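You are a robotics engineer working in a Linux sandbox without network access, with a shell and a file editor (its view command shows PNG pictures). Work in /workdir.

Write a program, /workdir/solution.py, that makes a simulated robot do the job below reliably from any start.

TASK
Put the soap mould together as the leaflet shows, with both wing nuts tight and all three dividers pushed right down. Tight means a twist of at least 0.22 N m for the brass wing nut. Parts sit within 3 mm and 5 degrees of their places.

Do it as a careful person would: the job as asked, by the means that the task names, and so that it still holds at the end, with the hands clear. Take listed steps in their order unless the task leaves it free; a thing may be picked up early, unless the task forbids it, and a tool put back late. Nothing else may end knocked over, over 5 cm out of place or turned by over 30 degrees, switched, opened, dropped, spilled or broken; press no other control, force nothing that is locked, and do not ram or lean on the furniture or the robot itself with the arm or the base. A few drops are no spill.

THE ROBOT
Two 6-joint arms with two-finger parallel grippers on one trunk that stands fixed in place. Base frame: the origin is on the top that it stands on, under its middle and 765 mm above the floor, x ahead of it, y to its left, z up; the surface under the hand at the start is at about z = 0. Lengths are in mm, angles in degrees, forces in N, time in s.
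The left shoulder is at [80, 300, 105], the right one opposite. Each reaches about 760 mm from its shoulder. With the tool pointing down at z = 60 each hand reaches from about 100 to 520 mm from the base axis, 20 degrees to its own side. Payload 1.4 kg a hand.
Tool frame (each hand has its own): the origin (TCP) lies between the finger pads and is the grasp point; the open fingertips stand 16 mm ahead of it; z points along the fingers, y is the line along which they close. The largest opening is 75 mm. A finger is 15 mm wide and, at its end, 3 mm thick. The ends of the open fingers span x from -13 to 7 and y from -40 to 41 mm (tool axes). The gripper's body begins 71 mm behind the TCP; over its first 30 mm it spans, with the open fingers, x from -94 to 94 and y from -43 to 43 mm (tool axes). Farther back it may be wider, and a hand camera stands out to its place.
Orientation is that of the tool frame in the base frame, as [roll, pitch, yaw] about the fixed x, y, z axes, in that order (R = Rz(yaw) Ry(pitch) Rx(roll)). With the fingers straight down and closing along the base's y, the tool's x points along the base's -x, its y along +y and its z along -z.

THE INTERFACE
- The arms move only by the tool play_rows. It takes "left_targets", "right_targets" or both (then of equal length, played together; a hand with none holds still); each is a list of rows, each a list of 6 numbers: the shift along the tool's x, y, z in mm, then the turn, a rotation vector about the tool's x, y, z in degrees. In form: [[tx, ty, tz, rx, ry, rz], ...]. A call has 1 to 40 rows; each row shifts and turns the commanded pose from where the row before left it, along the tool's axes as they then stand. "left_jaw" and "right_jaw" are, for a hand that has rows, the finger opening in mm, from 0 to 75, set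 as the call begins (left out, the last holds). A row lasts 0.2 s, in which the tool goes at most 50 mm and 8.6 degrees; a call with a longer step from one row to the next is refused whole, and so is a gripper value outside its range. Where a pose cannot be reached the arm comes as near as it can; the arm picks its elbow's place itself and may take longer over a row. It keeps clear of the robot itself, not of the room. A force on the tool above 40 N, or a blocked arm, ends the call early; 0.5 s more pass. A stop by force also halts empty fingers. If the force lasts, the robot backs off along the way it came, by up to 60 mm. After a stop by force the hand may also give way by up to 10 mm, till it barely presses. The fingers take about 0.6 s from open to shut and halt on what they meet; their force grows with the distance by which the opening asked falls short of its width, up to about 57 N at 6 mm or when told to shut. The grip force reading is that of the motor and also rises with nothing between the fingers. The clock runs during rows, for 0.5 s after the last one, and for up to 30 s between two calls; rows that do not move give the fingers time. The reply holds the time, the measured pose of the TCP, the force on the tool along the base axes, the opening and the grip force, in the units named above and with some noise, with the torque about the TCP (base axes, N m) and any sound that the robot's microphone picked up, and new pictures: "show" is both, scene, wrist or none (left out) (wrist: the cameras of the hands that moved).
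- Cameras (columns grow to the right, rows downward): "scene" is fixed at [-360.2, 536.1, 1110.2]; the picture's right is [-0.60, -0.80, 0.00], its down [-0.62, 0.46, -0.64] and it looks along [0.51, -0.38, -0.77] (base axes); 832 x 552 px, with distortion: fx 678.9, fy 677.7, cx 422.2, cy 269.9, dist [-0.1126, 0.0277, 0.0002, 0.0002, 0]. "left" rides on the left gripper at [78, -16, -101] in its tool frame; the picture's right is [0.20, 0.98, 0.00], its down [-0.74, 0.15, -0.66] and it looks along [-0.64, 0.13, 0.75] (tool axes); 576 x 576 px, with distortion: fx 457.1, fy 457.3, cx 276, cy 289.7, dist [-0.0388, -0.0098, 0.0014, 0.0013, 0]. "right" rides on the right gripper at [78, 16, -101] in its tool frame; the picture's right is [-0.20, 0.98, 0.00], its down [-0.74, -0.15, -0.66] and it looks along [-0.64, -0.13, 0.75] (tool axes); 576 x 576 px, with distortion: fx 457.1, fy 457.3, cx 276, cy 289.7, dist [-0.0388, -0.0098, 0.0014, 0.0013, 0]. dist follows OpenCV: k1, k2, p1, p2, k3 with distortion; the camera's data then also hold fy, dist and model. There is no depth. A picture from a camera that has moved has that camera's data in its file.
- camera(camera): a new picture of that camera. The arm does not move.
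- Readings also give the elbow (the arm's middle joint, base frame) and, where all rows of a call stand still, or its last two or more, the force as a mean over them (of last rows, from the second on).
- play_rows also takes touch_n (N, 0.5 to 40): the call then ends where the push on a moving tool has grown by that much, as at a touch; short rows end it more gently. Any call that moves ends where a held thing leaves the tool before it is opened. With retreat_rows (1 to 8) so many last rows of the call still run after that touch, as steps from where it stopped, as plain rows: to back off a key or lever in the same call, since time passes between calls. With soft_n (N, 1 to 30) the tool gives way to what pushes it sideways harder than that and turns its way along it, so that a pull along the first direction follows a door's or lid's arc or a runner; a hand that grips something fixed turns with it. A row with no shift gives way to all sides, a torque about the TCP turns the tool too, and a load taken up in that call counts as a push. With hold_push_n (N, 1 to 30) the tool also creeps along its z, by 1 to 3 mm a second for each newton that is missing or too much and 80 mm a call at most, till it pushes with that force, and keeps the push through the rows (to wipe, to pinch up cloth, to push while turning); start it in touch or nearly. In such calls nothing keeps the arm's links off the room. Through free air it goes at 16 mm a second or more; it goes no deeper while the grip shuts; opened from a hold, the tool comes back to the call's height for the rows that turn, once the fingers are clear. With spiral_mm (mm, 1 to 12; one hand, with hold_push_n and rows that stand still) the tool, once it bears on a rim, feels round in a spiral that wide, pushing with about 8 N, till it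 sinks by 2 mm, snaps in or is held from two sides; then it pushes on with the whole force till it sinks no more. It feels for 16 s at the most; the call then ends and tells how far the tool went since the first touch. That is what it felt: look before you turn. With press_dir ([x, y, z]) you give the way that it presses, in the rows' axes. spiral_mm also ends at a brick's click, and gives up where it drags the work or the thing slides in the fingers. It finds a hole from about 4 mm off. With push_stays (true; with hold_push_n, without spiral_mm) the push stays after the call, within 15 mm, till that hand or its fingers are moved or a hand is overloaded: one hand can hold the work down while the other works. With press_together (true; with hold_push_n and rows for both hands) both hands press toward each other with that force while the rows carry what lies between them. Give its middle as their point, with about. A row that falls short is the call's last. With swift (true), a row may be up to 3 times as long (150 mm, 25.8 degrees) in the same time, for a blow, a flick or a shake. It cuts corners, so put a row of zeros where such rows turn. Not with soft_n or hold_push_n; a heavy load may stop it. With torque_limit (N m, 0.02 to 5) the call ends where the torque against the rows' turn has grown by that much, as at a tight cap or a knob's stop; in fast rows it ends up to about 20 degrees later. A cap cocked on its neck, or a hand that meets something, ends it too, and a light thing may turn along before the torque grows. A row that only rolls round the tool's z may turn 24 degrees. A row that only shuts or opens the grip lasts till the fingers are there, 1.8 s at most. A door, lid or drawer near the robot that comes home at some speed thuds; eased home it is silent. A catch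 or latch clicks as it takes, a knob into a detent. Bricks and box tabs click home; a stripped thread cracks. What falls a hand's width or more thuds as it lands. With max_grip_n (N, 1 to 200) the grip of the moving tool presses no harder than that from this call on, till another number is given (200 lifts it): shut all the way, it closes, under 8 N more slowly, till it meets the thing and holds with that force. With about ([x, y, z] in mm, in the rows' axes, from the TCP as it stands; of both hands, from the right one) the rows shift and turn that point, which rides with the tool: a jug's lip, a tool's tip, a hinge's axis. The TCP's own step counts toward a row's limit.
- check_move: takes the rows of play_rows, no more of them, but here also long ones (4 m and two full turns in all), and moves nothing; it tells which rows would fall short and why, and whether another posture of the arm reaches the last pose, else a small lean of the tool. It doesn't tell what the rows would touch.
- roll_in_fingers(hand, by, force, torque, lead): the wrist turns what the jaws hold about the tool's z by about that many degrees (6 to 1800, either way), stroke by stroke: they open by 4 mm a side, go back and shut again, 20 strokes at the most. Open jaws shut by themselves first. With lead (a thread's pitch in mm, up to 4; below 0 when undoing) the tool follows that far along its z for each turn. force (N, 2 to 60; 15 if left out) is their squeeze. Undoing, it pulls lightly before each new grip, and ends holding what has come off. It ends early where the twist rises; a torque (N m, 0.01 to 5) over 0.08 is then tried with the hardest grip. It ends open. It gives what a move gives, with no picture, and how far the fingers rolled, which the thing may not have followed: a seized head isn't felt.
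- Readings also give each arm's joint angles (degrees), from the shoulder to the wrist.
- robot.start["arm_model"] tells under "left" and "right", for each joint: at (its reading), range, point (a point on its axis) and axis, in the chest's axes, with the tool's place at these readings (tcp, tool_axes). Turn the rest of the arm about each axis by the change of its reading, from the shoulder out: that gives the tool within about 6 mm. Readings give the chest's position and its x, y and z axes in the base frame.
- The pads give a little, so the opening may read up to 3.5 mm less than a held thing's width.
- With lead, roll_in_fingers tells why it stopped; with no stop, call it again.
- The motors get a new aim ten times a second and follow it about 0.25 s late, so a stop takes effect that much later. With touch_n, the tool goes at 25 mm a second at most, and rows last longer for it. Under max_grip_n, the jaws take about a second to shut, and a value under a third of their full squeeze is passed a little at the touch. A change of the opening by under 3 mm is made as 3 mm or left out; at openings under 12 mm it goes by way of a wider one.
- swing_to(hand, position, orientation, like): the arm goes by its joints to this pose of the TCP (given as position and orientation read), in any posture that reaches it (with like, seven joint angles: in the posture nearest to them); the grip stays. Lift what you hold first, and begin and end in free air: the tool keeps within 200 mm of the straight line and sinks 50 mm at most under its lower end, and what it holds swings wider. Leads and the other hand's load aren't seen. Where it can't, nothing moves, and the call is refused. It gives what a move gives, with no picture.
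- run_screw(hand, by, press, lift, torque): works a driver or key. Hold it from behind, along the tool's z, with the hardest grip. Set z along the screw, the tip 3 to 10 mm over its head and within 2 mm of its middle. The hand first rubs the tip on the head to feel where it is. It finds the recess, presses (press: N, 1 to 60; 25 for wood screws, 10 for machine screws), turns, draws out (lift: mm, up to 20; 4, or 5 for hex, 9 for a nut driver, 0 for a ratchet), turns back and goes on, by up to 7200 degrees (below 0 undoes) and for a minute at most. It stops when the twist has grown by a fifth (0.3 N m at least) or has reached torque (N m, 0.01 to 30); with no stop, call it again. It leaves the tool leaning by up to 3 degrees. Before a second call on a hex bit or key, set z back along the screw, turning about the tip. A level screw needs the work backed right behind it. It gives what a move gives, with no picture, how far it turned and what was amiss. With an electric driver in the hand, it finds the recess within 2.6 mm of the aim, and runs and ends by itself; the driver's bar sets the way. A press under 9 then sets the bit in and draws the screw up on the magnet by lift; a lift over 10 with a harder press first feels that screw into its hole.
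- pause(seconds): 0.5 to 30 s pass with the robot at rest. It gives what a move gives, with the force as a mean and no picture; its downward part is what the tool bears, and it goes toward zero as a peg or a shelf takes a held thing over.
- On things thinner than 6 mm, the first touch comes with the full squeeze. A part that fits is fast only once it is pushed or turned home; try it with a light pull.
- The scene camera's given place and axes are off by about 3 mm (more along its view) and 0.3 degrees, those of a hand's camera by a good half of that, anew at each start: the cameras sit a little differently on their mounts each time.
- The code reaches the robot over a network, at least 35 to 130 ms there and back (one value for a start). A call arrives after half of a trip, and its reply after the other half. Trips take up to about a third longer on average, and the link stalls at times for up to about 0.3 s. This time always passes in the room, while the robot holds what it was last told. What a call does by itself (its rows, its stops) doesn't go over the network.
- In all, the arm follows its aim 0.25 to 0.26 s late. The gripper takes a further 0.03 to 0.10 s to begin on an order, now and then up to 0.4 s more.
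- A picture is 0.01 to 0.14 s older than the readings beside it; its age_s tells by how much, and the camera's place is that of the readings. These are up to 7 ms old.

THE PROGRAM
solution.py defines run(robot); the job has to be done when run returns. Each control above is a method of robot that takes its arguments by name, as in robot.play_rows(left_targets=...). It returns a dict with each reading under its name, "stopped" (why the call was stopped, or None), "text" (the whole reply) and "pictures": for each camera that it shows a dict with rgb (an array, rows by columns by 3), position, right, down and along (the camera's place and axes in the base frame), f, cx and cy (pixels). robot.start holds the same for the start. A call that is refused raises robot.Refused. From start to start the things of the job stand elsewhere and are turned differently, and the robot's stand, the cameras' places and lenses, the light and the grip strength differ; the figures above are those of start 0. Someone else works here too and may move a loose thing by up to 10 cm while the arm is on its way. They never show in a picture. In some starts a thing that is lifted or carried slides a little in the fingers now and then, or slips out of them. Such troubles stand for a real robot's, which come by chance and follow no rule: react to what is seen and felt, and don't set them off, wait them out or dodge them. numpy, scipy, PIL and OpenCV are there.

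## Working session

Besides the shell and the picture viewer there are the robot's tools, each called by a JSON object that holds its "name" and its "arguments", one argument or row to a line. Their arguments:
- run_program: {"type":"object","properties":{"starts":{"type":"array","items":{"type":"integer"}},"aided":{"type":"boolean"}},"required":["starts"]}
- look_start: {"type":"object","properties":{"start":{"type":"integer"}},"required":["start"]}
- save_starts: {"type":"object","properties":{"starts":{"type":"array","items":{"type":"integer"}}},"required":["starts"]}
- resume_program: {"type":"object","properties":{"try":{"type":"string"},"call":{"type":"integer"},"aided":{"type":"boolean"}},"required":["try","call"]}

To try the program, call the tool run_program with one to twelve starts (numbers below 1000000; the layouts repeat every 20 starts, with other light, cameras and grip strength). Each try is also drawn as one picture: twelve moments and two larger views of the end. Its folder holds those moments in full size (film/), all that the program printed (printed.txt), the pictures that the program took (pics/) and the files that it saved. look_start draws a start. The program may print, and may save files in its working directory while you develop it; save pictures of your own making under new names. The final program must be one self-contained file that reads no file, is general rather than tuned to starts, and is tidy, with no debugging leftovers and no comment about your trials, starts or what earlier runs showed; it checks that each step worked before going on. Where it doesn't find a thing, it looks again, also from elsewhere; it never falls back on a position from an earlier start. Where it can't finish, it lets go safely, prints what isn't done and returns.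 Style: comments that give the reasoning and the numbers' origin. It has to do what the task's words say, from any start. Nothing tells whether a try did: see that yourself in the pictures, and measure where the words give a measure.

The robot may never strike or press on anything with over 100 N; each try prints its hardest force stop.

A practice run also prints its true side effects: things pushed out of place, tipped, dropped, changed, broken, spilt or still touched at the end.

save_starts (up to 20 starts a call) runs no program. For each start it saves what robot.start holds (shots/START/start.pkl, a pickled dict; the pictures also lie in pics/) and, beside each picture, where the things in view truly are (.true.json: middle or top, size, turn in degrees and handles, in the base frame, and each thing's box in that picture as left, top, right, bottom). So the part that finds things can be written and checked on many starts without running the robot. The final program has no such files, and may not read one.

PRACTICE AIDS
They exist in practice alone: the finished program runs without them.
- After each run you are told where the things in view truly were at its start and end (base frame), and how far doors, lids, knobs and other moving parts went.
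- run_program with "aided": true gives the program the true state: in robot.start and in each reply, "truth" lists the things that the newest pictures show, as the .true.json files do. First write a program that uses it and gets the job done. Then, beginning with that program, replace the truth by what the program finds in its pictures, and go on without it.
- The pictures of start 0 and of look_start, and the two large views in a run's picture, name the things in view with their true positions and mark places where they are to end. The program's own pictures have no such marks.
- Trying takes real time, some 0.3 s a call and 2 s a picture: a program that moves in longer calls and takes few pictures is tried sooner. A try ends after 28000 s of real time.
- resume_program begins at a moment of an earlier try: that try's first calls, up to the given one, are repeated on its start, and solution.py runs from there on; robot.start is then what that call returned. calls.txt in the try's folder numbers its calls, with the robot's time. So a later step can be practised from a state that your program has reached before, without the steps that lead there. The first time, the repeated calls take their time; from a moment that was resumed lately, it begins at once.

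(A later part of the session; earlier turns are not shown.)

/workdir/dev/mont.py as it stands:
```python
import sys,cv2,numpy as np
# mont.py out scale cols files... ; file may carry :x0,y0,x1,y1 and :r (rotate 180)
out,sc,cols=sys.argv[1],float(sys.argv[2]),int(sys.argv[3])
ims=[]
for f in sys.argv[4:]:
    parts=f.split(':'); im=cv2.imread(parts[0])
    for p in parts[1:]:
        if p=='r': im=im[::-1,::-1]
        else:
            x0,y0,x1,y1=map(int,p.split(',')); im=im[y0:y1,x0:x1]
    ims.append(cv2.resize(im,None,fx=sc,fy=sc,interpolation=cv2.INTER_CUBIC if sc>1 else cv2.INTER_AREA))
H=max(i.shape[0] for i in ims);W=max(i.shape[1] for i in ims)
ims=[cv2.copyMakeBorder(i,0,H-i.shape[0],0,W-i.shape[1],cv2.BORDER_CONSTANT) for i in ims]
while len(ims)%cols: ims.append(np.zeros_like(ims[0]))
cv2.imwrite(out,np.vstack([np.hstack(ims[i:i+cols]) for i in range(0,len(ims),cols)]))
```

```bash
cd /workdir && cat src/60_arm.py
```

```text
# ----------------------------------------------------------------------------
# Moving without touching anything
# ----------------------------------------------------------------------------

class Trouble(Exception):
    """A step didn't work out. The job looks again and retries, or gives up."""


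class Terrain:
    """A map of the heights of the known things. The hands always come from above, so it is enough."""

    CORNER, CELLS = np.array([-260.0, -760.0]), (1040, 1520)      # cells of 1 mm

    def __init__(self, bodies):
        pieces = [apply(b.pose(), p) for b in bodies for p in b.shape.pieces] + MAST[:1]
        self.heights = np.zeros(self.CELLS, np.float32)
        for piece in sorted(pieces, key=lambda p: p[:, 2].max()):
            outline = cv2.convexHull(np.rint((piece[:, :2] - self.CORNER)[:, ::-1] * 16).astype(np.int32))
            cv2.fillConvexPoly(self.heights, outline, float(piece[:, 2].max()), shift=4)
        self.widened = {0: self.heights}

    def under(self, points, margin=0):
        """The greatest height within margin of each point."""
        if margin not in self.widened:
            self.widened[margin] = cv2.dilate(self.heights, np.ones((2 * margin + 1,) * 2, np.uint8))
        i, j = np.moveaxis(np.clip(points[..., :2] - self.CORNER + 0.5, 0, np.array(self.CELLS) - 1).astype(int), -1, 0)
        return self.widened[margin][i, j]

    def hits(self, points, margin, above=None):
        return (points[..., 2] < self.under(points, margin) + (margin if above is None else above)).any(-1)


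def outline_points(pieces, step):
    """Corners of the pieces, and points along their edges."""
    ends = np.array([e[:2] for p in pieces for e in hull_edges(ConvexHull(p))])
    points = [np.linspace(a, b, int(norm(b - a) / step) + 2) for a, b in ends]
    return np.unique(np.vstack(points).round(1), axis=0)


# The pads' front edge stands at x = 7, says the brief: a little ahead of the finger that the camera sees.
FINGER_POINTS = np.vstack([outline_points(FINGER[:3], 7), outline_points(FINGER[3:], 22), box([7], (0.3, 3), (16, 8, 0))])
PALM_POINTS = np.vstack([box(np.linspace(-94, 8, 6), np.linspace(-45, 45, 5), [-69]), outline_points(PALM[1:], 60)])
CAMERA_POINTS = {side: outline_points(camera_pieces(side), 25) for side in (1, -1)}


def hand_points(side, opening):
    finger = FINGER_POINTS + (0, opening / 2, 0)
    return np.vstack([finger, finger * (1, -1, 1), PALM_POINTS, CAMERA_POINTS[side]])


def hand_balls(side, tool, opening, load=()):
    """Balls that cover a hand, its camera, and the points of what it holds (tool axes)."""
    y = opening / 2 + 8
    balls = [(-44, 0, -170, 45), (-44, 0, -115, 42), (85, -16 * side, -110, 33), (30, 0, -123, 25)]
    balls += [(x, s * (y + dy), z, r) for s in (-1, 1)
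              for x, dy, z, r in ((-4, -5, 3, 17), (-18, 0, -26, 28), (-15, 6, -65, 30), (-65, 6, -68, 33))]
    balls = np.array(balls + [(*point, 12) for point in load])
    return apply(tool, balls[:, :3]), balls[:, 3]


def gap_between(these, those):
    (a, radii), (b, others) = these, those
    squares = (a * a).sum(-1)[..., None] + (b * b).sum(-1)[..., None, :] - 2 * a @ np.swapaxes(b, -1, -2)
    return (np.sqrt(np.abs(squares)) - radii[:, None] - others).min((-1, -2))


MAST_BALLS = (np.vstack([np.linspace((0, 0, 60), (-162, 0, 545), 12), [(-125, 0, 625)]]), np.r_[48, [32] * 11, 115])


class Arm:
    """Moves one arm. All poses given to it are true ones; it turns them into the robot's own readings."""

    PARKED = np.array([-5.0, 2, 78, 75, 90, 0])     # high over its own board, with the hand drawn in

    def __init__(self, robot, world, name):
        self.robot, self.world, self.name = robot, world, name
        self.limb, self.side = world.limbs[name], world.limbs[name].side
        self.other = None
        self.aim = self.limb.read       # where the present command would bring the free arm to rest, as read
        self.jaw = self.limb.opening
        self.load = None
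        self.refused = np.zeros((0, 6))
        self.random = np.random.default_rng(1)

    def pose(self):
        return self.limb.tool.pose()

    def call(self, control, **arguments):
        reply = getattr(self.robot, control)(**arguments)
        for limb in self.world.limbs.values():
            limb.note(reply)
        return reply

    def play(self, aims, jaw=None, **options):
        """Plays rows through these poses (as read), and tells why it was stopped, if it was."""
        if jaw is not None and jaw != self.jaw:
            self.jaw = options[self.name + "_jaw"] = float(np.clip(jaw, 0, 75))
        aims = np.array(aims)
        for i in range(0, len(aims), 40):
            some = aims[i:i + 40]
            rows = to_vector(inverse(np.concatenate([[self.aim], some[:-1]])) @ some)
            reply = self.call("play_rows", **{self.name + "_targets": rows.tolist()}, **options)
            self.aim = self.limb.read if reply["stopped"] else some[-1]
            if reply["stopped"]:
                return reply["stopped"]
            # No press of this program leaves the tool that far behind: the robot didn't follow.
            if apart(self.aim, self.limb.read)[0] > 22:
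                self.refused = np.vstack([self.refused, np.nan_to_num(solve_joints(self.side, self.aim))])
                self.aim = self.limb.read
                raise Trouble(f"the {self.name} arm fell short")
        return None

    def as_read(self, poses):
        q = self.limb.solve(poses)
        if (joint_margin(q) < -0.5).any():
            raise Trouble(f"the {self.name} arm can't reach there")
        return chain(self.side, q)[-1]

    def steps(self, goal, step=25.0, angle=6.0):
        """Poses on the straight way from the present aim to a true pose."""
        goal = self.as_read(goal)
        distance, turned = apart(self.aim, goal)
        count = int(max(distance / step, turned / angle)) + 1
        return between(self.aim, goal, np.arange(1, count + 1) / count)

    def learn_rest(self):
        """In free air: friction leaves the arm about 1 mm off at random, sag more steadily; take half of it in."""
        distance, turned = apart(self.aim, self.limb.read)
        self.aim = between(self.aim, self.limb.read, 0.5 if distance < 3 and turned < 1 else 0.85)

    def go(self, goal, within=None, step=15.0, jaw=None):
        """Goes straight to a pose through free air; with `within`, tries until it is that near (mm)."""
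        for _ in range(4 if within else 1):
            stopped = self.play(self.steps(goal, step), jaw)
            if stopped:
                raise Trouble(f"the {self.name} arm was stopped: {stopped}")
            self.learn_rest()
            distance, turned = apart(goal, self.pose())
            if within is None or (distance < within and turned < within / 2):
                break

    def set_jaw(self, opening):
        self.play([self.aim], opening)

    def load_points(self, count):
        if not self.load:
            return np.array([[0, 0, -60.0]])
        points = self.load.shape.points
        return apply(self.load.relative(), points[::len(points) // count + 1])

    def balls(self, q, opening=None):
        """Balls that cover the links, and balls that cover the hand with its load."""
        frames = self.limb.frames(q)
        opening = max(self.limb.opening, self.jaw) if opening is None else opening
        return arm_balls(frames), hand_balls(self.side, frames[-1], opening, self.load_points(24))

    def own_gap(self, q, opening=None):
        """The room that the hand has from its own arm (but for the last links), and either from the camera's mast.

        The robot keeps clear of itself, by a rule that these balls match to within 18 mm
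        either way. So it refuses what is below 0 here, and must be asked about anything up to 36.
        """
        (centres, radii), hand = self.balls(q, opening)
        return np.minimum.reduce([gap_between(hand, (centres[..., :-4, :], radii[:-4])) + 18,
                                  gap_between(hand, MAST_BALLS) + 10, gap_between((centres, radii), MAST_BALLS) + 10])

    def load_gap(self, q):
        """The same for the thing in the hand, which the robot doesn't know of."""
        frames, points = self.limb.frames(q), self.load_points(24)
        (centres, radii), load = arm_balls(frames), (apply(frames[-1], points), np.full(len(points), 8.0))
        return np.minimum(gap_between(load, (centres[..., :-4, :], radii[:-4])), gap_between(load, MAST_BALLS))

    def shuns(self, q):
        """Whether postures are like one that the robot would not go to."""
        return (np.abs(q[..., None, :] - self.refused).max(-1) < 7).any(-1)

    def gap_to_other(self, q):
        others = self.other.balls(self.other.limb.joints.q)
        return np.minimum.reduce([gap_between(a, b) for a in self.balls(q) for b in others])

    def crowding(self, q, terrain, opening, alone=False):
        """For postures: 0 with ample room, 1 where it gets close to something, 2 where it may touch.

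        With `alone`, the other arm is left out, for it can be sent away.
        """
        frames = self.limb.frames(q)
        points = apply(frames[-1], np.vstack([hand_points(self.side, opening), self.load_points(250)]))
        centres, radii = arm_balls(frames)
        links = (centres[..., 6:, 2] - radii[6:] - terrain.under(centres[..., 6:, :], 45)).min(-1)
        gap = np.minimum.reduce([4 + 0.4 * self.own_gap(q, opening), self.load_gap(q), links,
                                 self.gap_to_other(q) - 8 + 1000 * alone])
        return np.where(terrain.hits(points, 5) | (gap < 4) | self.shuns(q), 2, terrain.hits(points, 18) | (gap < 20))

    def terrain(self, without=None):
        carried = (self.load, self.other.load, without)
        return Terrain([b for b in self.world.known() if b not in carried])

    def along(self, corners, step, angle):
        """Postures along straight joint moves through the corners, at most that far apart."""
        path = [corners[0]]
        for a, b in zip(corners, corners[1:]):
            tools = chain(self.side, np.linspace(a, b, 9))[-1]
            distances, angles = apart(tools[:-1], tools[1:])
            count = int(8 * max(distances.max() / step, angles.max() / angle)) + 1
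            path += list(np.linspace(a, b, count + 1)[1:])

    def route(self, goal, opening):
        """The shortest of some ways to a posture, with room to spare; the detours lift the hand at either end."""
        start, terrain = self.limb.joints.q, self.terrain()

        def lifted(q, degrees, level):
            return np.clip(q + degrees * np.array([0, -1, 0, level, 0, 0]), LOWER + 3, UPPER - 3)

        ways = [[start, goal]]
        ways += [[start, lifted(start, a, level), lifted(goal, b, level), goal]
                 for a, b in ((5, 5), (12, 12), (0, 14), (14, 0), (22, 22), (34, 34)) for level in (1, 0)]
        for _ in range(50):
            a, b, c = self.random.uniform(0, 30, 3)
            middle = lifted((start + goal) / 2 + self.random.normal(0, (15, 8, 15, 15, 15, 30)), c + 10, 0.5)
            ways.append([start, lifted(start + self.random.normal(0, 2, 6), a, 1), middle, lifted(goal, b, 1), goal])
        best = (np.inf, None)
        for number, corners in enumerate(ways):
            path = self.along(corners, 9, 3)
            if len(path) >= best[0] or (number > 12 and best[1] is not None):
                continue
            crowding = self.crowding(path, terrain, opening)
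            # It may have to begin in a tight spot, so the first steps are only made costly.
            cost = len(path) + 8 * (crowding ** 2).sum()
            if cost < best[0] and not (crowding[3:] == 2).any() and not self.short_rows(path):
                best = (cost, corners)
        return best[1]

    def short_rows(self, path):
        """Asks the robot about the way through these postures: the numbers of the rows that it wouldn't follow."""
        aims = chain(self.side, path[np.linspace(0, len(path) - 1, min(len(path), 40)).astype(int)])[-1]
        rows = to_vector(inverse(np.concatenate([[self.aim], aims[:-1]])) @ aims)
        text = self.robot.check_move(**{self.name + "_targets": rows.tolist()})["text"]
        return [int(n) for n in re.findall(r"\d+", text.partition("fall short")[2].partition("(")[0])]

    def require(self, q):
        """Makes sure that the arm can take a posture at all."""
        if joint_margin(q) < 0:
            raise Trouble(f"the {self.name} arm can't reach there")
        if self.own_gap(q) < 60 and 6 in self.short_rows(np.linspace(self.limb.joints.q, q, 7)[1:]):
            self.refused = np.vstack([self.refused, q])
            raise Trouble(f"the {self.name} arm would come too near the robot")

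    def travel(self, q, jaw=None):
        """Goes to a posture by a free way, and sends the other arm out of the way if need be."""
        self.require(q)
        opening = self.limb.opening if self.load else max(self.limb.opening, self.jaw if jaw is None else jaw)
        corners = self.route(q, opening)
        if corners is None and not self.other.parked():
            self.other.park()
            corners = self.route(q, opening)
        if corners is None:
            self.refused = np.vstack([self.refused, q])
            raise Trouble(f"the {self.name} arm finds no free way")
        # Well under the rows' limits: gentle enough that the soft arm stays on its path.
        aims = chain(self.side, self.along(corners, 28, 7)[1:])[-1]
        stopped = self.play(aims, jaw)
        if stopped:
            raise Trouble(f"the {self.name} arm was stopped: {stopped}")
        self.learn_rest()

    def parked(self):
        return np.abs(self.limb.joints.q - self.PARKED).max() < 4

    def park(self):
        if not self.parked():
            self.travel(self.PARKED)

    def snap(self, watch=()):
        """Takes a picture with this hand's camera and corrects the estimate by it."""
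        self.picture = self.robot.camera(camera=self.name)["pictures"][self.name]
        return self.world.see(self.world.view(self.name, self.picture), watch)

    def viewpoint(self, target, bodies=(), distance=220.0, unlike=(), keep_off=()):
        """A posture from which the camera sees the bodies well, with the target point between the open fingers.

        It differs from the ways of looking in `unlike`, and leaves the other arm room for the postures keep_off.
        """
        yaw, pitch, far = grid(np.arange(-180, 180, 15.0), (-15, 0, 12, 25, 40, 55), distance * np.array([0.85, 1, 1.2, 1.45]))
        turns, mount = turn(Z, yaw) @ turn(Y, -pitch) @ DOWN, self.limb.camera.relative()
        # 12 degrees off the camera's axis, away from the gripper's body.
        ahead = apply(mount, far[:, None] * unit(np.array([0, -0.22, 1])))
        tools = shift(*(target - (turns[:, :3, :3] @ ahead[..., None])[..., 0]).T) @ turns
        q = self.limb.solve(tools)
        good = np.flatnonzero(joint_margin(q) > 4)
        good = good[self.crowding(q[good], self.terrain(), 75, alone=not keep_off and not self.other.load) == 0]
        for posture in keep_off:
            gaps = [gap_between(a, b) for a in self.balls(q[good], 75) for b in self.other.balls(posture)]
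            good = good[np.minimum.reduce(gaps) > 25]
        if not len(good):
            return None
        tools, q, far = tools[good], q[good], far[good]
        ways = unit(target - (tools @ mount)[:, :3, 3])
        merit = (distance / np.maximum(far, distance)) ** 1.5 * np.exp(-norm(q - self.limb.joints.q, axis=1) / 500)
        for way in unlike:
            merit *= 1 - 0.9 * np.exp(-(norm(ways - way, axis=1) / 0.5) ** 2)
        if not bodies:
            return q[np.argmax(merit * ways[:, 2] ** 2)]
        best, known, lens = (0, None), self.world.known(), self.limb.lens
        for _ in range(14):
            i = np.argmax(merit)
            camera = tools[i] @ mount
            lens.block(*robot_outline(self.limb, self.other.limb, camera, tools[i], 75))
            c = Contour(lens, camera, bodies, known)
            # What counts is the body that shows least, and then the first one.
            shown = np.bincount(c.owner, c.weights, len(bodies))
            best = max(best, (merit[i] * shown[0] * min(shown.min(), 40), q[i]), key=lambda b: b[0])
            merit = np.where(norm(ways - ways[i], axis=1) < 0.25, 0, merit)
            if not merit.any():
                break
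        return best[1]

    def look_from(self, q, watch=()):
        self.travel(q, 75)
        return self.snap(watch)

    def line_of_sight(self, target):
        return unit(target - self.limb.camera.pose()[:3, 3])
```

```bash
cd /workdir && for s in 1 2 3 4; do echo == $s; cut -c1-220 runs/016_start$s/log.txt | tail -25; done; ls runs/016_start1; cat dev/hooks.py
```

```text
== 1
8 7s     see right 3.7/1.44 ri:14/0.88 sh:12/0.80
9 7s     see scene 0.3/0.03 ba:35/0.55 le:57/0.56 ri:41/0.59 le:23/0.72 si:21/0.67 si:23/0.60 en:24/0.50 en:24/0.54 lo:21/0.56 sh:11/0.54 sh:11/0.59
9 7s   nut? [241.4 -182.0 15.0] [245.0 -184.0 19.4] 1.50 (7.60 0.50 -0.08)
9 7s   nut? [231.8 -273.3 15.0] [232.0 -271.0 17.5] 89.29 (7.60 0.47 -0.28)
9 7s   nut? [241.4 -182.0 15.0] [245.0 -184.0 19.4] 1.50 (7.60 0.50 -0.08)
9 7s   nut? [231.8 -273.3 15.0] [232.0 -271.0 17.5] 89.29 (7.60 0.47 -0.28)
13 12s     see left 1.4/1.12 *ba:137/0.72 ri:60/0.75 en:59/0.71 en:20/0.68
17 15s     see left 2.1/0.56 ba:27/0.62 *le:114/0.77 si:52/0.72 si:28/0.79 lo:58/0.80
21 19s     see right 6.3/1.77 *ba:135/0.68 le:59/0.75 si:24/0.72 si:16/0.67 lo:28/0.74
25 23s     see right 1.2/0.44 ba:8/0.76 *ri:132/0.69 en:78/0.87 en:97/0.76 sh:21/0.82 sh:39/0.83
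25 23s Traceback (most recent call last):
  File "solution.py", line 2057, in run
    else: job.run()
          ~~~~~~~^^
  File "solution.py", line 1971, in run
    self.survey()
    ~~~~~~~~~~~^^
  File "solution.py", line 1769, in survey
    self.inspect_nut(nut)
    ~~~~~~~~~~~~~~~~^^^^^
  File "solution.py", line 1790, in inspect_nut
    raise Trouble("a nut is lost")
<run_path>.Trouble: a nut is lost

25 23s END real 52s
== 2
8 8s     see right 0.0/0.01 
9 8s     see scene 0.9/0.06 ba:40/0.65 le:70/0.63 ri:60/0.66 le:35/0.75 si:25/0.60 si:24/0.70 en:33/0.56 en:31/0.52 lo:20/0.68 sh:13/0.59 sh:13/0.56
9 8s   nut? [221.8 -253.1 15.0] [222.2 -246.3 20.8] 65.80 (7.60 0.49 -0.20)
9 8s   nut? [244.2 -152.8 15.0] [241.6 -155.8 19.5] 179.48 (6.26 0.59 -0.28)
9 8s   nut? [221.8 -253.1 15.0] [222.2 -246.3 20.8] 65.80 (7.60 0.49 -0.20)
9 8s   nut? [244.2 -152.8 15.0] [241.6 -155.8 19.5] 179.48 (6.26 0.59 -0.28)
13 13s     see left 6.5/0.52 *ba:135/0.66 ri:43/0.69 en:64/0.66 en:28/0.60 sh:9/0.88
17 16s     see left 2.0/1.05 ba:21/0.58 *le:113/0.75 si:47/0.78 si:13/0.91 lo:60/0.72
21 20s     see right 7.9/0.81 *ba:117/0.67 le:52/0.71 si:24/0.71 si:14/0.68 lo:39/0.75
25 25s     see right 1.3/0.66 ba:13/0.63 *ri:126/0.64 en:86/0.76 en:92/0.77 sh:20/0.78 sh:39/0.78
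25 25s Traceback (most recent call last):
  File "solution.py", line 2057, in run
    else: job.run()
          ~~~~~~~^^
  File "solution.py", line 1971, in run
    self.survey()
    ~~~~~~~~~~~^^
  File "solution.py", line 1769, in survey
    self.inspect_nut(nut)
    ~~~~~~~~~~~~~~~~^^^^^
  File "solution.py", line 1790, in inspect_nut
    raise Trouble("a nut is lost")
<run_path>.Trouble: a nut is lost

25 25s END real 57s
== 3
8 8s     see right 0.0/0.01 
9 8s     see scene 1.0/0.13 ba:43/0.57 le:69/0.60 ri:58/0.49 le:35/0.84 si:28/0.64 si:28/0.67 en:34/0.17 en:30/0.51 lo:24/0.69 sh:12/0.56 sh:13/0.65
9 8s   nut? [205.4 -293.6 15.0] [210.3 -296.5 19.6] 0.41 (10.21 0.40 -0.04)
9 8s   nut? [172.3 -164.8 15.0] [164.4 -158.5 18.0] 179.24 (7.60 0.56 -0.30)
9 8s   nut? [205.4 -293.6 15.0] [210.3 -296.5 19.6] 0.41 (10.21 0.40 -0.04)
9 8s   nut? [172.3 -164.8 15.0] [164.4 -158.5 18.0] 179.24 (7.60 0.56 -0.30)
13 14s     see left 13.0/0.42 *ba:134/0.68 le:32/0.67 ri:30/0.30 lo:20/0.78
17 18s     see left 2.9/0.37 *le:113/0.73 si:73/0.71 si:67/0.62 lo:40/0.67
21 23s     see right 19.1/1.99 *ba:100/0.70 le:66/0.75 si:30/0.77 si:26/0.66 lo:47/0.71
25 27s     see right 3.8/1.65 ba:15/0.68 *ri:128/0.53 en:75/0.11 en:90/0.73 sh:28/0.65 sh:35/0.76
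25 27s Traceback (most recent call last):
  File "solution.py", line 2057, in run
    else: job.run()
          ~~~~~~~^^
  File "solution.py", line 1971, in run
    self.survey()
    ~~~~~~~~~~~^^
  File "solution.py", line 1769, in survey
    self.inspect_nut(nut)
    ~~~~~~~~~~~~~~~~^^^^^
  File "solution.py", line 1790, in inspect_nut
    raise Trouble("a nut is lost")
<run_path>.Trouble: a nut is lost

25 27s END real 58s
== 4
13 13s     see left 9.6/0.76 *ba:127/0.68 le:13/0.66 ri:37/0.66 en:52/0.61 en:10/0.65 nu:26/0.33
17 17s     see left 1.3/0.30 *le:117/0.74 si:65/0.73 si:56/0.67 lo:24/0.58
21 22s     see right 7.2/0.98 *ba:125/0.73 le:35/0.76 ri:11/0.52 lo:15/0.78
25 25s     see right 2.1/0.86 *ri:122/0.64 en:90/0.76 en:94/0.79 sh:28/0.82 sh:37/0.68 nu:37/0.59
28 30s Traceback (most recent call last):
  File "solution.py", line 2057, in run
    else: job.run()
          ~~~~~~~^^
  File "solution.py", line 1971, in run
    self.survey()
    ~~~~~~~~~~~^^
  File "solution.py", line 1769, in survey
    self.inspect_nut(nut)
    ~~~~~~~~~~~~~~~~^^^^^
  File "solution.py", line 1785, in inspect_nut
    arm.look_from(q)
    ~~~~~~~~~~~~~^^^
  File "solution.py", line 1350, in look_from
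    self.travel(q, 75)
    ~~~~~~~~~~~^^^^^^^
  File "solution.py", line 1290, in travel
    raise Trouble(f"the {self.name} arm finds no free way")
<run_path>.Trouble: the left arm finds no free way

28 30s END real 64s
calls.txt
film
film.png
log.txt
o0000_left.jpg
o0000_right.jpg
o0000_scene.jpg
o0004_left.jpg
o0008_right.jpg
o0009_scene.jpg
o0013_left.jpg
o0017_left.jpg
o0021_right.jpg
o0025_right.jpg
pics
printed.txt
replies.pkl
solution.py
start.pkl

# ---- development hooks (not part of the final program) ----
import pickle, io, base64, zlib, time, traceback, os
np.set_printoptions(precision=2, suppress=True, linewidth=200)
COUNT_CHECKS = True
_D = dict(calls=0, t=0.0, log=[], replies=[], n=0, truth=None, dir='.', t0=time.time())
def dev(*a):
    def f(x):
        if isinstance(x, (float, np.floating)): return '%.2f' % x
        if isinstance(x, tuple): return '(' + ' '.join(map(f, x)) + ')'
        if isinstance(x, np.ndarray) and x.ndim == 1: return '[' + ' '.join('%.1f' % v for v in x) + ']'
        return str(x)
    with open(_D['dir'] + '/log.txt', 'a') as o: o.write('%d %.0fs ' % (_D['calls'], _D['t']) + ' '.join(map(f, a)) + '\n')
class _Spy:
    def __init__(self, robot): self.r = robot; self.start = robot.start; self.Refused = robot.Refused
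    def __getattr__(self, name):
        def call(**kw):
            r = getattr(self.r, name)(**kw)
            if name == 'check_move' and not COUNT_CHECKS: return r
            _D['calls'] += 1; _D['t'] = r.get('time_s', _D['t'])
            if r.get('truth'): _watch(r); _D['truth'] = r['truth']
            s = dict(r); s['pictures'] = {k: {a: b for a, b in p.items() if a != 'rgb'} for k, p in (r.get('pictures') or {}).items()}
            _D['replies'].append((_D['calls'], name, kw, s))
            if r.get('stopped'): dev('STOPPED', r['stopped'])
            if name == 'play_rows':
                for k in r:
                    if not k.startswith(('left', 'right', 'chest', 'stopped', 'text', 'time_s', 'truth', 'pictures')): dev('KEY', k, r[k])
            return r
        return call
class _P(pickle.Pickler):
    def persistent_id(self, o):
        if isinstance(o, _Spy): return ('robot',)
        if isinstance(o, type) and globals().get(o.__name__) is o and o is not Rotation: return ('class', o.__name__)
        if isinstance(o, Shape):
            for k, v in SHAPES.items():
                if v is o: return ('shape', k)
        if isinstance(o, np.ndarray) and o.size > 200000: return ('big', o.shape, str(o.dtype))
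class _U(pickle.Unpickler):
    robot = None
    def persistent_load(self, p):
        if p[0] == 'robot': return self.robot
        if p[0] == 'class': return globals()[p[1]]
        if p[0] == 'shape': return SHAPES[p[1]]
        return np.zeros(p[1], p[2])
def _load(data, robot):
    u = _U(io.BytesIO(zlib.decompress(data))); u.robot = robot; return u.load()
def checkpoint(job, label, **extra):
    b = io.BytesIO(); _P(b).dump((job, _D['calls'], extra))
    open(_D['dir'] + '/state_%d_%s.pkl' % (_D['calls'], label.replace(' ', '_')), 'wb').write(zlib.compress(b.getvalue()))
    dev('CHECKPOINT', label, 'real %.0fs' % (time.time() - _D['t0']))
def _overlay(w, view):
    im = view.rgb[..., ::-1].copy()
    c = Contour(view, view.camera.pose(), w.known(), w.known()); a = agreement(*view.match(c.pixels, c.bins), 1.5)
    for u, k in zip(c.pixels, a): cv2.circle(im, tuple(map(int, np.round(u * 16))), 11, (255, 0, 255) if k < .4 else (0, 255, 0), -1, cv2.LINE_AA, 4)
    return im
_see = World.see
def _see_logged(self, view, watch=(), **kw):
    name = [n for n, l in self.limbs.items() if l.camera is view.camera] or ['scene']
    T0 = view.camera.pose()
    v = _see(self, view, watch, **kw)
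    dev('    see', name[0], '%.1f/%.2f' % apart(T0, view.camera.pose()), ' '.join('%s%s:%.0f/%.2f' % ('*' * (b in watch), b.kind[:2], *x) for b, x in v.items() if x[0] > 8 or b in watch))
    cv2.imwrite(_D['dir'] + '/o%04d_%s.jpg' % (_D['calls'], name[0]), _overlay(self, view), [1, 85])
    return v
World.see = _see_logged
def run(robot):
    spy = _Spy(robot)
    try:
        if RESUME:
            job, _D['calls'], extra = _load(base64.b64decode(RESUME), spy)
            _D['first'] = _D['calls']
            for a in job.arms: a.__dict__.setdefault('refused', np.zeros((0, 6)))
        else:
            s = dict(robot.start); pickle.dump(s, open(_D['dir'] + '/start.pkl', 'wb'))
            job, extra = Job(spy), {}
        if 'experiment' in globals(): experiment(job, **extra)
        else: job.run()
    except Exception:
        dev(traceback.format_exc()); print(traceback.format_exc()[-700:])
    finally:
        pickle.dump(_D['replies'], open(_D['dir'] + '/replies.pkl', 'wb'))
        dev('END real %.0fs' % (time.time() - _D['t0']))
def _true(name):
    return [x for x in _D['truth'] or [] if x['name'].endswith(name)]
def _watch(r):
    old = _D['truth'] or []
    for x in r['truth']:
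        same = [o for o in old if o['name'] == x['name']]
        if not same or len(same) < sum(o['name'] == x['name'] for o in r['truth']): continue
        o = min(same, key=lambda o: norm(np.subtract(o['centre'], x['centre'])))
        hand = min(norm(np.subtract(x['centre'], r.get(h + '_position', (0, 0, 999)))) for h in ('left', 'right'))
        if norm(np.subtract(o['centre'], x['centre'])) > 4 and hand > 65: dev('MOVED', x['name'], o['centre'], o['yaw'], '->', x['centre'], x['yaw'], x['tilt'])
```

```bash
cd /workdir && cat dev/replay.py dev/sim0.py dev/env.py dev/build.py; cat src/70_grasps.py
```

```text
# exec(open('/workdir/dev/replay.py').read()); job=resume('runs/006_start0', 56); job.run()
import os; os.environ.setdefault('OPENBLAS_NUM_THREADS','1')
exec(open('/workdir/dev/env.py').read())
RESUME=''
exec(compile(open('/workdir/dev/hooks.py').read(),'hooks','exec'))
_F={}
def files_of(run):
    if run not in _F:
        R=[r[0] for r in pickle.load(open(run+'/replies.pkl','rb')) if r[3]['pictures']]
        fs=sorted(glob.glob(run+'/pics/*.png'),key=lambda f:int(f.split('/')[-1].split('_')[0]))
        _F[run]=dict(zip(R[::-1],fs[::-1]))
    return _F[run]
class Done(Exception): pass
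class Fake:
    class Refused(Exception): pass
    def __init__(s,run,after=0):
        s.run=run; R=pickle.load(open(run+'/replies.pkl','rb')); s.R=[r for r in R if r[0]>after]; s.stop=1e9
        s.start=pickle.load(open(run+'/start.pkl','rb')) if os.path.exists(run+'/start.pkl') else None
    def __getattr__(s,name):
        def call(**kw):
            if not s.R or s.R[0][0]>s.stop: raise Done()
            n,nm,k,r=s.R.pop(0)
            assert nm==name,(n,nm,name)
            for c,p in r['pictures'].items(): p['rgb']=cv2.imread(files_of(s.run)[n])[...,::-1].copy()
            return r
        return call
def resume(run,call=0,stop=1e9):
    run=run if run.startswith('/') else '/workdir/runs/'+run
    os.makedirs('/tmp/rp',exist_ok=True); os.system('rm -f /tmp/rp/*'); _D['dir']='/tmp/rp'
    f=Fake(run,call); f.stop=stop; spy=_Spy(f)
    if not call: return Job(spy),{}
    job,_D['calls'],extra=_load(open(sorted(glob.glob(run+'/state_%d_*'%call))[0],'rb').read(),spy)
    return job,extra
def picture_of(run,n):
    run=run if run.startswith('/') else '/workdir/runs/'+run
    f=files_of(run)[n]; p=json.load(open(f[:-4]+'.json')); p['rgb']=cv2.imread(f)[...,::-1].copy(); return f[:-4].split('_')[-1],p
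exec(open('/workdir/dev/env.py').read())
def setup(s,upto='nut',tilt_lying=117):
    start=pickle.load(open(f'/workdir/shots/{s}/start.pkl','rb'));w=World(start);tr=truth(s)
    for b in w.bodies[:4]:
        t=[t for t in tr if t['name']==NAMES[b.kind]][0];b.place(None,shift(*t['centre'][:2])@turn(Z,t['yaw']+(90 if 'board' in b.kind else 180)),np.zeros(6))
    for b,t in zip(w.of('nut'),[t for t in tr if 'nut' in t['name']]*2):
        lay(w,b,t['centre'][:2],t['yaw'],tilt_lying if t['tilt']>60 else 0)
    for b in w.bodies: b.known=True
    arms=[Arm(None,w,n) for n in('left','right')];arms[0].other,arms[1].other=arms[1],arms[0]
    for kind in('side','end','nut','long','short'):
        if kind==upto: break
        for part,seats in zip(w.of(kind),seats_of(kind)): part.place(w.base,seats[0],np.zeros(6));part.done=True
    return w,arms
def lay(w,b,xy,yaw,tilt):
    T=shift(*xy)@turn(Z,yaw)@turn(X,tilt)@shift(*-b.shape.middle)
    P=apply(T,b.shape.corners);b.place(None,shift(z=(Terrain(w.bodies[:3]).under(P)-P[:,2]).max())@T,np.zeros(6))
def topview(w):
    h=Terrain(w.known()).heights[260:860,200:1320]
    return cv2.applyColorMap(np.uint8(np.sqrt(h.clip(0,100))*25),cv2.COLORMAP_VIRIDIS)[::-1,::-1].copy()
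import sys,pickle,json,glob,time,os
for _f in sorted(glob.glob('/workdir/src/[1-8]*.py')): exec(compile(open(_f).read(),_f,'exec'))
def dev(*a): pass
def checkpoint(*a,**k): pass
np.set_printoptions(precision=2,suppress=True,linewidth=200)
def overlay(w,view,z=1.,bodies=None,mask=True):
    im=view.rgb[...,::-1].copy()
    if mask:
        m=np.isfinite(view.blocked).astype(np.uint8); im[(m-cv2.erode(m,np.ones((3,3))))>0]=(255,255,0)
    im=cv2.resize(im,None,fx=z,fy=z,interpolation=cv2.INTER_CUBIC)
    c=Contour(view,view.camera.pose(),bodies or w.known(),w.known()); a=agreement(*view.match(c.pixels,c.bins),1.5)
    for u,k in zip((c.pixels+.5)*z-.5,a): cv2.circle(im,tuple(np.round(u*16).astype(int)),13,(255,0,255) if k<.4 else (0,255,0),-1,cv2.LINE_AA,4)
    return im
def sheet(ims,cols,out='/workdir/v/a.png',scale=1):
    H=max(i.shape[0] for i in ims);W=max(i.shape[1] for i in ims)
    ims=[cv2.copyMakeBorder(i,0,H-i.shape[0],0,W-i.shape[1],cv2.BORDER_CONSTANT) for i in ims]
    while len(ims)%cols: ims.append(np.zeros_like(ims[0]))
    im=np.vstack([np.hstack(ims[i:i+cols]) for i in range(0,len(ims),cols)])
    cv2.imwrite(out,cv2.resize(im,None,fx=scale,fy=scale,interpolation=cv2.INTER_AREA) if scale!=1 else im)
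NAMES={'base':'soap mould base','left board':'left soap mould parts board','right board':'right soap mould parts board','leaflet':'soap mould leaflet','side':'soap mould side','end':'soap mould end','long':'long soap divider','short':'short soap divider','nut':'brass wing nut'}
def truth(s): return json.load(open(f'/workdir/shots/{s%20}/pics/000_scene.true.json'))['things']
# build.py final | dev [state.pkl] [experiment.py]
import sys,glob,base64,re
src=''.join(open(f).read() for f in sorted(glob.glob('/workdir/src/*.py')))
if sys.argv[1]=='final':
    src=''.join(l for l in src.splitlines(True) if not l.rstrip().endswith('# dev'))
else:
    state=[a for a in sys.argv[2:] if a.endswith('.pkl')]
    src+='\nRESUME = %r\n'%(base64.b64encode(open(state[0],'rb').read()).decode() if state else '')+open('/workdir/dev/hooks.py').read()
    for a in sys.argv[2:]:
        if a.endswith('.py'): src+='\n'+open(a).read()
compile(src,'solution.py','exec')
open('/workdir/solution.py','w').write(src);print(len(src.splitlines()),'lines')

# ----------------------------------------------------------------------------
# Choosing how to take a part and where to put it
# ----------------------------------------------------------------------------

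class Grasps:
    """Ways to hold one kind of part across one width: tool poses in the part's frame, with their costs."""

    def __init__(self, width, poses, costs, kind=None, slack=0):
        self.width, self.poses, self.costs, self.slack = width, poses, costs, slack
        if kind:
            # Only the pads may touch the part.
            points = np.vstack([hand_points(1, width + 6), CAMERA_POINTS[-1]])
            room = np.where(points[:, 2] > -40, 1.5, 8.0)
            fits = np.array([(SHAPES[kind].depth(apply(T, points)) < -room).all() for T in poses])
            self.poses, self.costs = poses[fits], costs[fits]


def pinch(x, z):
    """From a point between the pads (tool axes) to the tool, when it points down."""
    return DOWN @ shift(-x, 0, -z)


def face_grasps(kind, thickness, height, offsets, depths):
    """By a plate's two faces, from its upper edge; the hand may lean in the plate's plane to gain reach."""
    x, depth, flip, lean = grid(offsets, depths, (0, 180), np.arange(-40, 41, 5.0))
    poses = shift(x, 0, height - depth) @ turn(Z, flip) @ turn(Y, lean) @ pinch(-2, 9)
    return Grasps(thickness, poses, (lean / 20) ** 2 + np.abs(x) / 15 + (max(depths) - depth) / 4, kind)


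def lug_grasps():
    """An end by the sides of its lug: then the hand can lean across the plate."""
    y, flip, lean = grid((-20, -28), (90, 270), np.arange(-45, 46, 5.0))
    poses = shift(0, y, 49) @ turn(Z, flip) @ turn(Y, lean) @ pinch(-2, 9)
    return Grasps(29.5, poses, 1 + (lean / 20) ** 2 + (y < -25) * 0.5, "end")


def wing_grasps():
    """A nut by its wing tips, from any side. Lying, they are only 5 mm up, so the pads' very ends must do."""
    pads = np.array([(-1, 7, 0), (-1, 12.4, 1), (3, 13.6, 2), (-4.5, 13.3, 2)])
    i, flip, lean = grid(range(len(pads)), (90, 270), np.r_[-130:-79:10, -76:-39:4, -30:31:10, 40:77:4, 80:131:10])
    poses = shift(z=WING_TIP[1]) @ turn(X, lean) @ turn(Z, flip) @ pinch(pads[i, 0], pads[i, 1])
    return Grasps(2 * WING_TIP[0], poses, pads[i, 2] + np.abs(lean) / 40, "nut")


def boss_grasps():
    """A lying nut by the faces of its boss, with one finger between the wings; only to shift it."""
    tilt, flip, lean = grid((-NUT_LYING, -90, 90, NUT_LYING), (0, 180), np.arange(-30, 31, 10.0))
    level = shift(z=6.5) @ turn(X, tilt)
    return Grasps(16.0, level @ turn(Z, flip) @ turn(Y, lean) @ pinch(-2, 12), 4 + (lean / 20) ** 2, slack=4)


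GRASPS = {
    "side": [face_grasps("side", 12, 60, (0, -20, 20), [14])],
    "end": [face_grasps("end", 12, 56, (-28, 28, -36, 36), [12]), lug_grasps()],
    "long": [face_grasps("long", 4, 68, (0, -12, 12), [12])],
    "short": [face_grasps("short", 4, 68, (-17, 17, -23, 23), (2, 6, 10))],
    "nut": [wing_grasps(), boss_grasps()],
}
LIFT = 40.0                             # the open fingers then clear the part's top by 15 mm
# How high above its seat a part can first meet something, and how much higher it is brought in.
ENTRY = {"side": 4.0, "end": 56.0, "long": 56.0, "short": 68.0, "nut": STUD_TOP - WALL_TOP - NUT_BITES}
HOVER = 12.0
# The heights at which it has to find a way in: groove, half-lap and stud, ribs, between the sides, half-lap.
GATES = {"side": [4.0], "end": [28.0], "long": [55.0], "short": [56.0, 34.0], "nut": [ENTRY["nut"]]}
TAKE_GAP, LEAVE_GAP = 18.0, 9.0         # by how much the fingers are wider than the part


def awkwardness(arm, terrain, places, grasps, gap, moves):
    """For each place of a part and each grasp: a cost, infinite where the hand can't be there.

    moves are further poses of the part for each place, which the arm must reach too.
    """
    costs = np.full((len(places), len(grasps.poses)), np.inf)
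    opening = min(grasps.width + gap, 75)
    hand = hand_points(arm.side, opening)
    # The cheap tests come first: the lean, the surface that the part is on, the joints' ranges.
    rims = hand[ConvexHull(hand).vertices]
    up = places[:, None, None, 2] @ grasps.poses
    lowest = (up[..., 0, :3] @ rims.T).min(-1) + up[..., 0, 3]
    i, j = np.nonzero((up[..., 0, 2] < -np.cos(56 * RAD)) & (lowest > 0.3))
    margin = np.full(len(i), np.inf)
    for poses in moves + [places]:
        q = arm.limb.solve(poses[i] @ grasps.poses[j])
        margin = np.minimum(margin, joint_margin(q))
        # The estimate of the arm may yet change by a degree or two.
        i, j, q, margin = (a[(margin > 2.5) & ~arm.shuns(q)] for a in (i, j, q, margin))
    for k in range(0, len(i), 1500):
        some = slice(k, k + 1500)
        tools = places[i[some]] @ grasps.poses[j[some]]
        points = apply(tools.astype(np.float32), hand.astype(np.float32))
        gaps = arm.own_gap(q[some], opening)
        cost = (1.5 * terrain.hits(points, 4, 1.5) + 0.7 * terrain.hits(points, 8, 3) + (9 - margin[some]).clip(0) ** 2 / 12
                + (tilt_of(tools @ DOWN) / 35) ** 2 + ((50 - gaps).clip(0) / 13) ** 2)
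        costs[i[some], j[some]] = np.where(terrain.hits(points, 2, 0.3) | (gaps < 3), np.inf, cost)
    return costs


def resting_places(terrain, part):
    """Free spots to put a part down between two grasps.

    Returns its poses, what each costs, and the number of the pose in which it ends up.
    """
    shape, nut = part.shape, part.kind == "nut"
    if part.kind not in ("nut", "end", "side"):
        return np.zeros((0, 4, 4)), np.zeros(0), np.zeros(0, int)      # dividers are too thin to stand
    x, y = grid(np.arange(110, 420, 10.0), np.arange(-400, 400, 10.0))
    spots = np.c_[x, y, 0 * x]
    spots[:, 2] = terrain.under(spots)
    ring = circle(0, 0, 0, 28, 16)
    level = np.abs(terrain.under(spots[:, None] + ring) - spots[:, 2:]).max(1) < 1
    room = sum(terrain.under(spots, margin) < spots[:, 2] + 21 for margin in (30, 45, 60, 80, 100))
    usable = level & (spots[:, 2] < BOARD_TOP + 2) & (room > 1)
    # Roomy ones, spread out, and best where both arms reach.
    merit = np.where(usable, room - np.abs(y) / 100 - np.abs(x - 200) / 150, -np.inf)
    chosen = []
    while len(chosen) < (14 if nut else 7) and np.isfinite(merit.max()):
        chosen.append(np.argmax(merit))
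        merit[norm(spots - spots[chosen[-1]], axis=1) < 60] = -np.inf
    # A nut let go leaning rights itself from up to 42 degrees, for its weight sits low in the boss.
    leans = np.array([0, -20, 20, -29, 29, -NUT_LYING, NUT_LYING] if nut else [0], float)
    spot, yaw, lean = grid(np.array(chosen, int), np.arange(0, 360 if part.kind == "end" else 180, 20.0), leans)
    turns = turn(Z, yaw) @ turn(X, lean)
    poses = shift(*spots[spot].T) @ shift(z=-apply(turns, shape.corners)[..., 2].min(1)) @ turns
    blocked = terrain.hits(apply(poses, shape.points[::4]), 12, -1.0)
    rights = np.abs(lean) < 45
    ends_up = np.where(rights, np.arange(len(poses)) // len(leans) * len(leans), np.arange(len(poses)))
    return poses, np.where(blocked, np.inf, rights * (lean / 15) ** 2), ends_up


class Carry:
    """One pick and place: which arm, with which grasp, to which pose; seat is None for a stop on the way."""

    def __init__(self, arm, grasps, number, place, seat, cost):
        self.arm, self.width, self.slack, self.grasp = arm, grasps.width, grasps.slack, grasps.poses[number]
        self.place, self.seat, self.cost = place, seat, cost


class Plan:
    """The cheapest ways to bring a part to one of the seats (poses on the base).

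    Where no grasp does for both ends of the way, the part is put down in between, up to three times.
    """

    HOP = 12.0      # one more carry is worse than any but a very awkward grasp

    def __init__(self, arms, world, part, seats):
        self.world, self.part, self.seats = world, part, seats
        self.options = [(arm, grasps) for arm in arms for grasps in GRASPS[part.kind]]
        self.terrain = arms[0].terrain(without=part)
        self.goals = world.base.pose() @ seats
        self.places, self.extra, self.ends_up = resting_places(self.terrain, part)
        self.onward = None

    def seating(self, arm, grasps):
        """Costs of putting the part on each seat with each grasp."""
        moves = [shift(z=max(ENTRY[self.part.kind] + HOVER, LIFT)) @ self.goals]
        return awkwardness(arm, self.terrain, self.goals, grasps, LEAVE_GAP, moves)

    def stopping(self, arm, grasps):
        return awkwardness(arm, self.terrain, self.places, grasps, TAKE_GAP, [shift(z=LIFT) @ self.places])

    def with_stops(self, seating, stopping):
        """Costs of leaving the part on each seat, and then at each resting place with all that must follow."""
        return np.vstack([seating, stopping + (self.onward[self.ends_up] + self.extra + self.HOP)[:, None]])

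    def look_ahead(self):
        """Works out, for each resting place, what the rest of the way costs from there."""
        self.stops = [self.stopping(*option) for option in self.options]
        seatings = costs = [self.seating(*option) for option in self.options]
        for _ in range(3):
            self.onward = np.min([(stop + grasps.costs + cost.min(0)).min(1)
                                  for stop, cost, (_, grasps) in zip(self.stops, costs, self.options)], 0)
            costs = [self.with_stops(*pair) for pair in zip(seatings, self.stops)]
        self.costs = costs

    def cheapest(self, options, totals):
        k = int(np.argmin([t.min() for t in totals]))
        i, number = np.unravel_index(np.argmin(totals[k]), totals[k].shape)
        place = np.concatenate([self.goals, self.places])[i]
        return Carry(*options[k], number, place, self.seats[i] if i < len(self.seats) else None, totals[k].min())

    def from_rest(self):
        """The next carry of the part from where it is; its cost is infinite if there is none."""
        here = self.part.pose()[None]
        above = [shift(z=lift_of(self.world, self.part)) @ here]
        takes = [awkwardness(arm, self.terrain, here, g, TAKE_GAP, above)[0] + g.costs for arm, g in self.options]
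        carry = self.cheapest(self.options, [take + self.seating(*o) for take, o in zip(takes, self.options)])
        if carry.cost > self.HOP and len(self.places) and np.isfinite(np.concatenate(takes)).any():
            self.look_ahead()
            carry = self.cheapest(self.options, [take + cost for take, cost in zip(takes, self.costs)])
        return carry

    def from_hand(self, arm):
        """Where to put the part, as it now sits in that hand."""
        option = (arm, Grasps(arm.limb.opening + 1, inverse(self.part.relative())[None], np.zeros(1)))
        seating = self.seating(*option)
        if seating.min() > self.HOP and len(self.places):
            if self.onward is None:
                self.look_ahead()
            seating = self.with_stops(seating, self.stopping(*option))
        return self.cheapest([option], [seating])


def lift_of(world, part):
    """How far a part has to rise to be free: out of the mould, or out of a rack (15 mm high)."""
    return ENTRY[part.kind] + HOVER if part.parent is world.base and part.kind != "side" else LIFT


def seats_of(kind):
    """For each place of that kind of part, the poses on the base in which it sits right."""
    half = turn(Z, np.array([0.0, 180.0]))
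    return {"side": [shift(0, s * GROOVE_Y, GROOVE_FLOOR) @ half for s in (-1, 1)],
            "end": [shift(s * NOTCH_X, 0, BASE_TOP) @ turn(Z, np.array([90.0 * s])) for s in (-1, 1)],
            "nut": [shift(s * STUD_X, 0, WALL_TOP + NUT_BITES) @ turn(Z, np.arange(0, 360, 20.0)) for s in (-1, 1)],
            "long": [shift(0, 0, BASE_TOP) @ half],
            "short": [shift(s * SLOT_X, 0, BASE_TOP) @ turn(Z, 90) @ half for s in (-1, 1)]}[kind]
```

```bash
cd /workdir && python3 dev/mont.py v/a.png 0.75 3 runs/016_start1/o0009_scene.jpg runs/016_start1/o0025_right.jpg runs/016_start1/o0013_left.jpg runs/016_start3/o0009_scene.jpg runs/016_start3/o0025_right.jpg runs/016_start4/o0025_right.jpg
```

```text
(no output)
```

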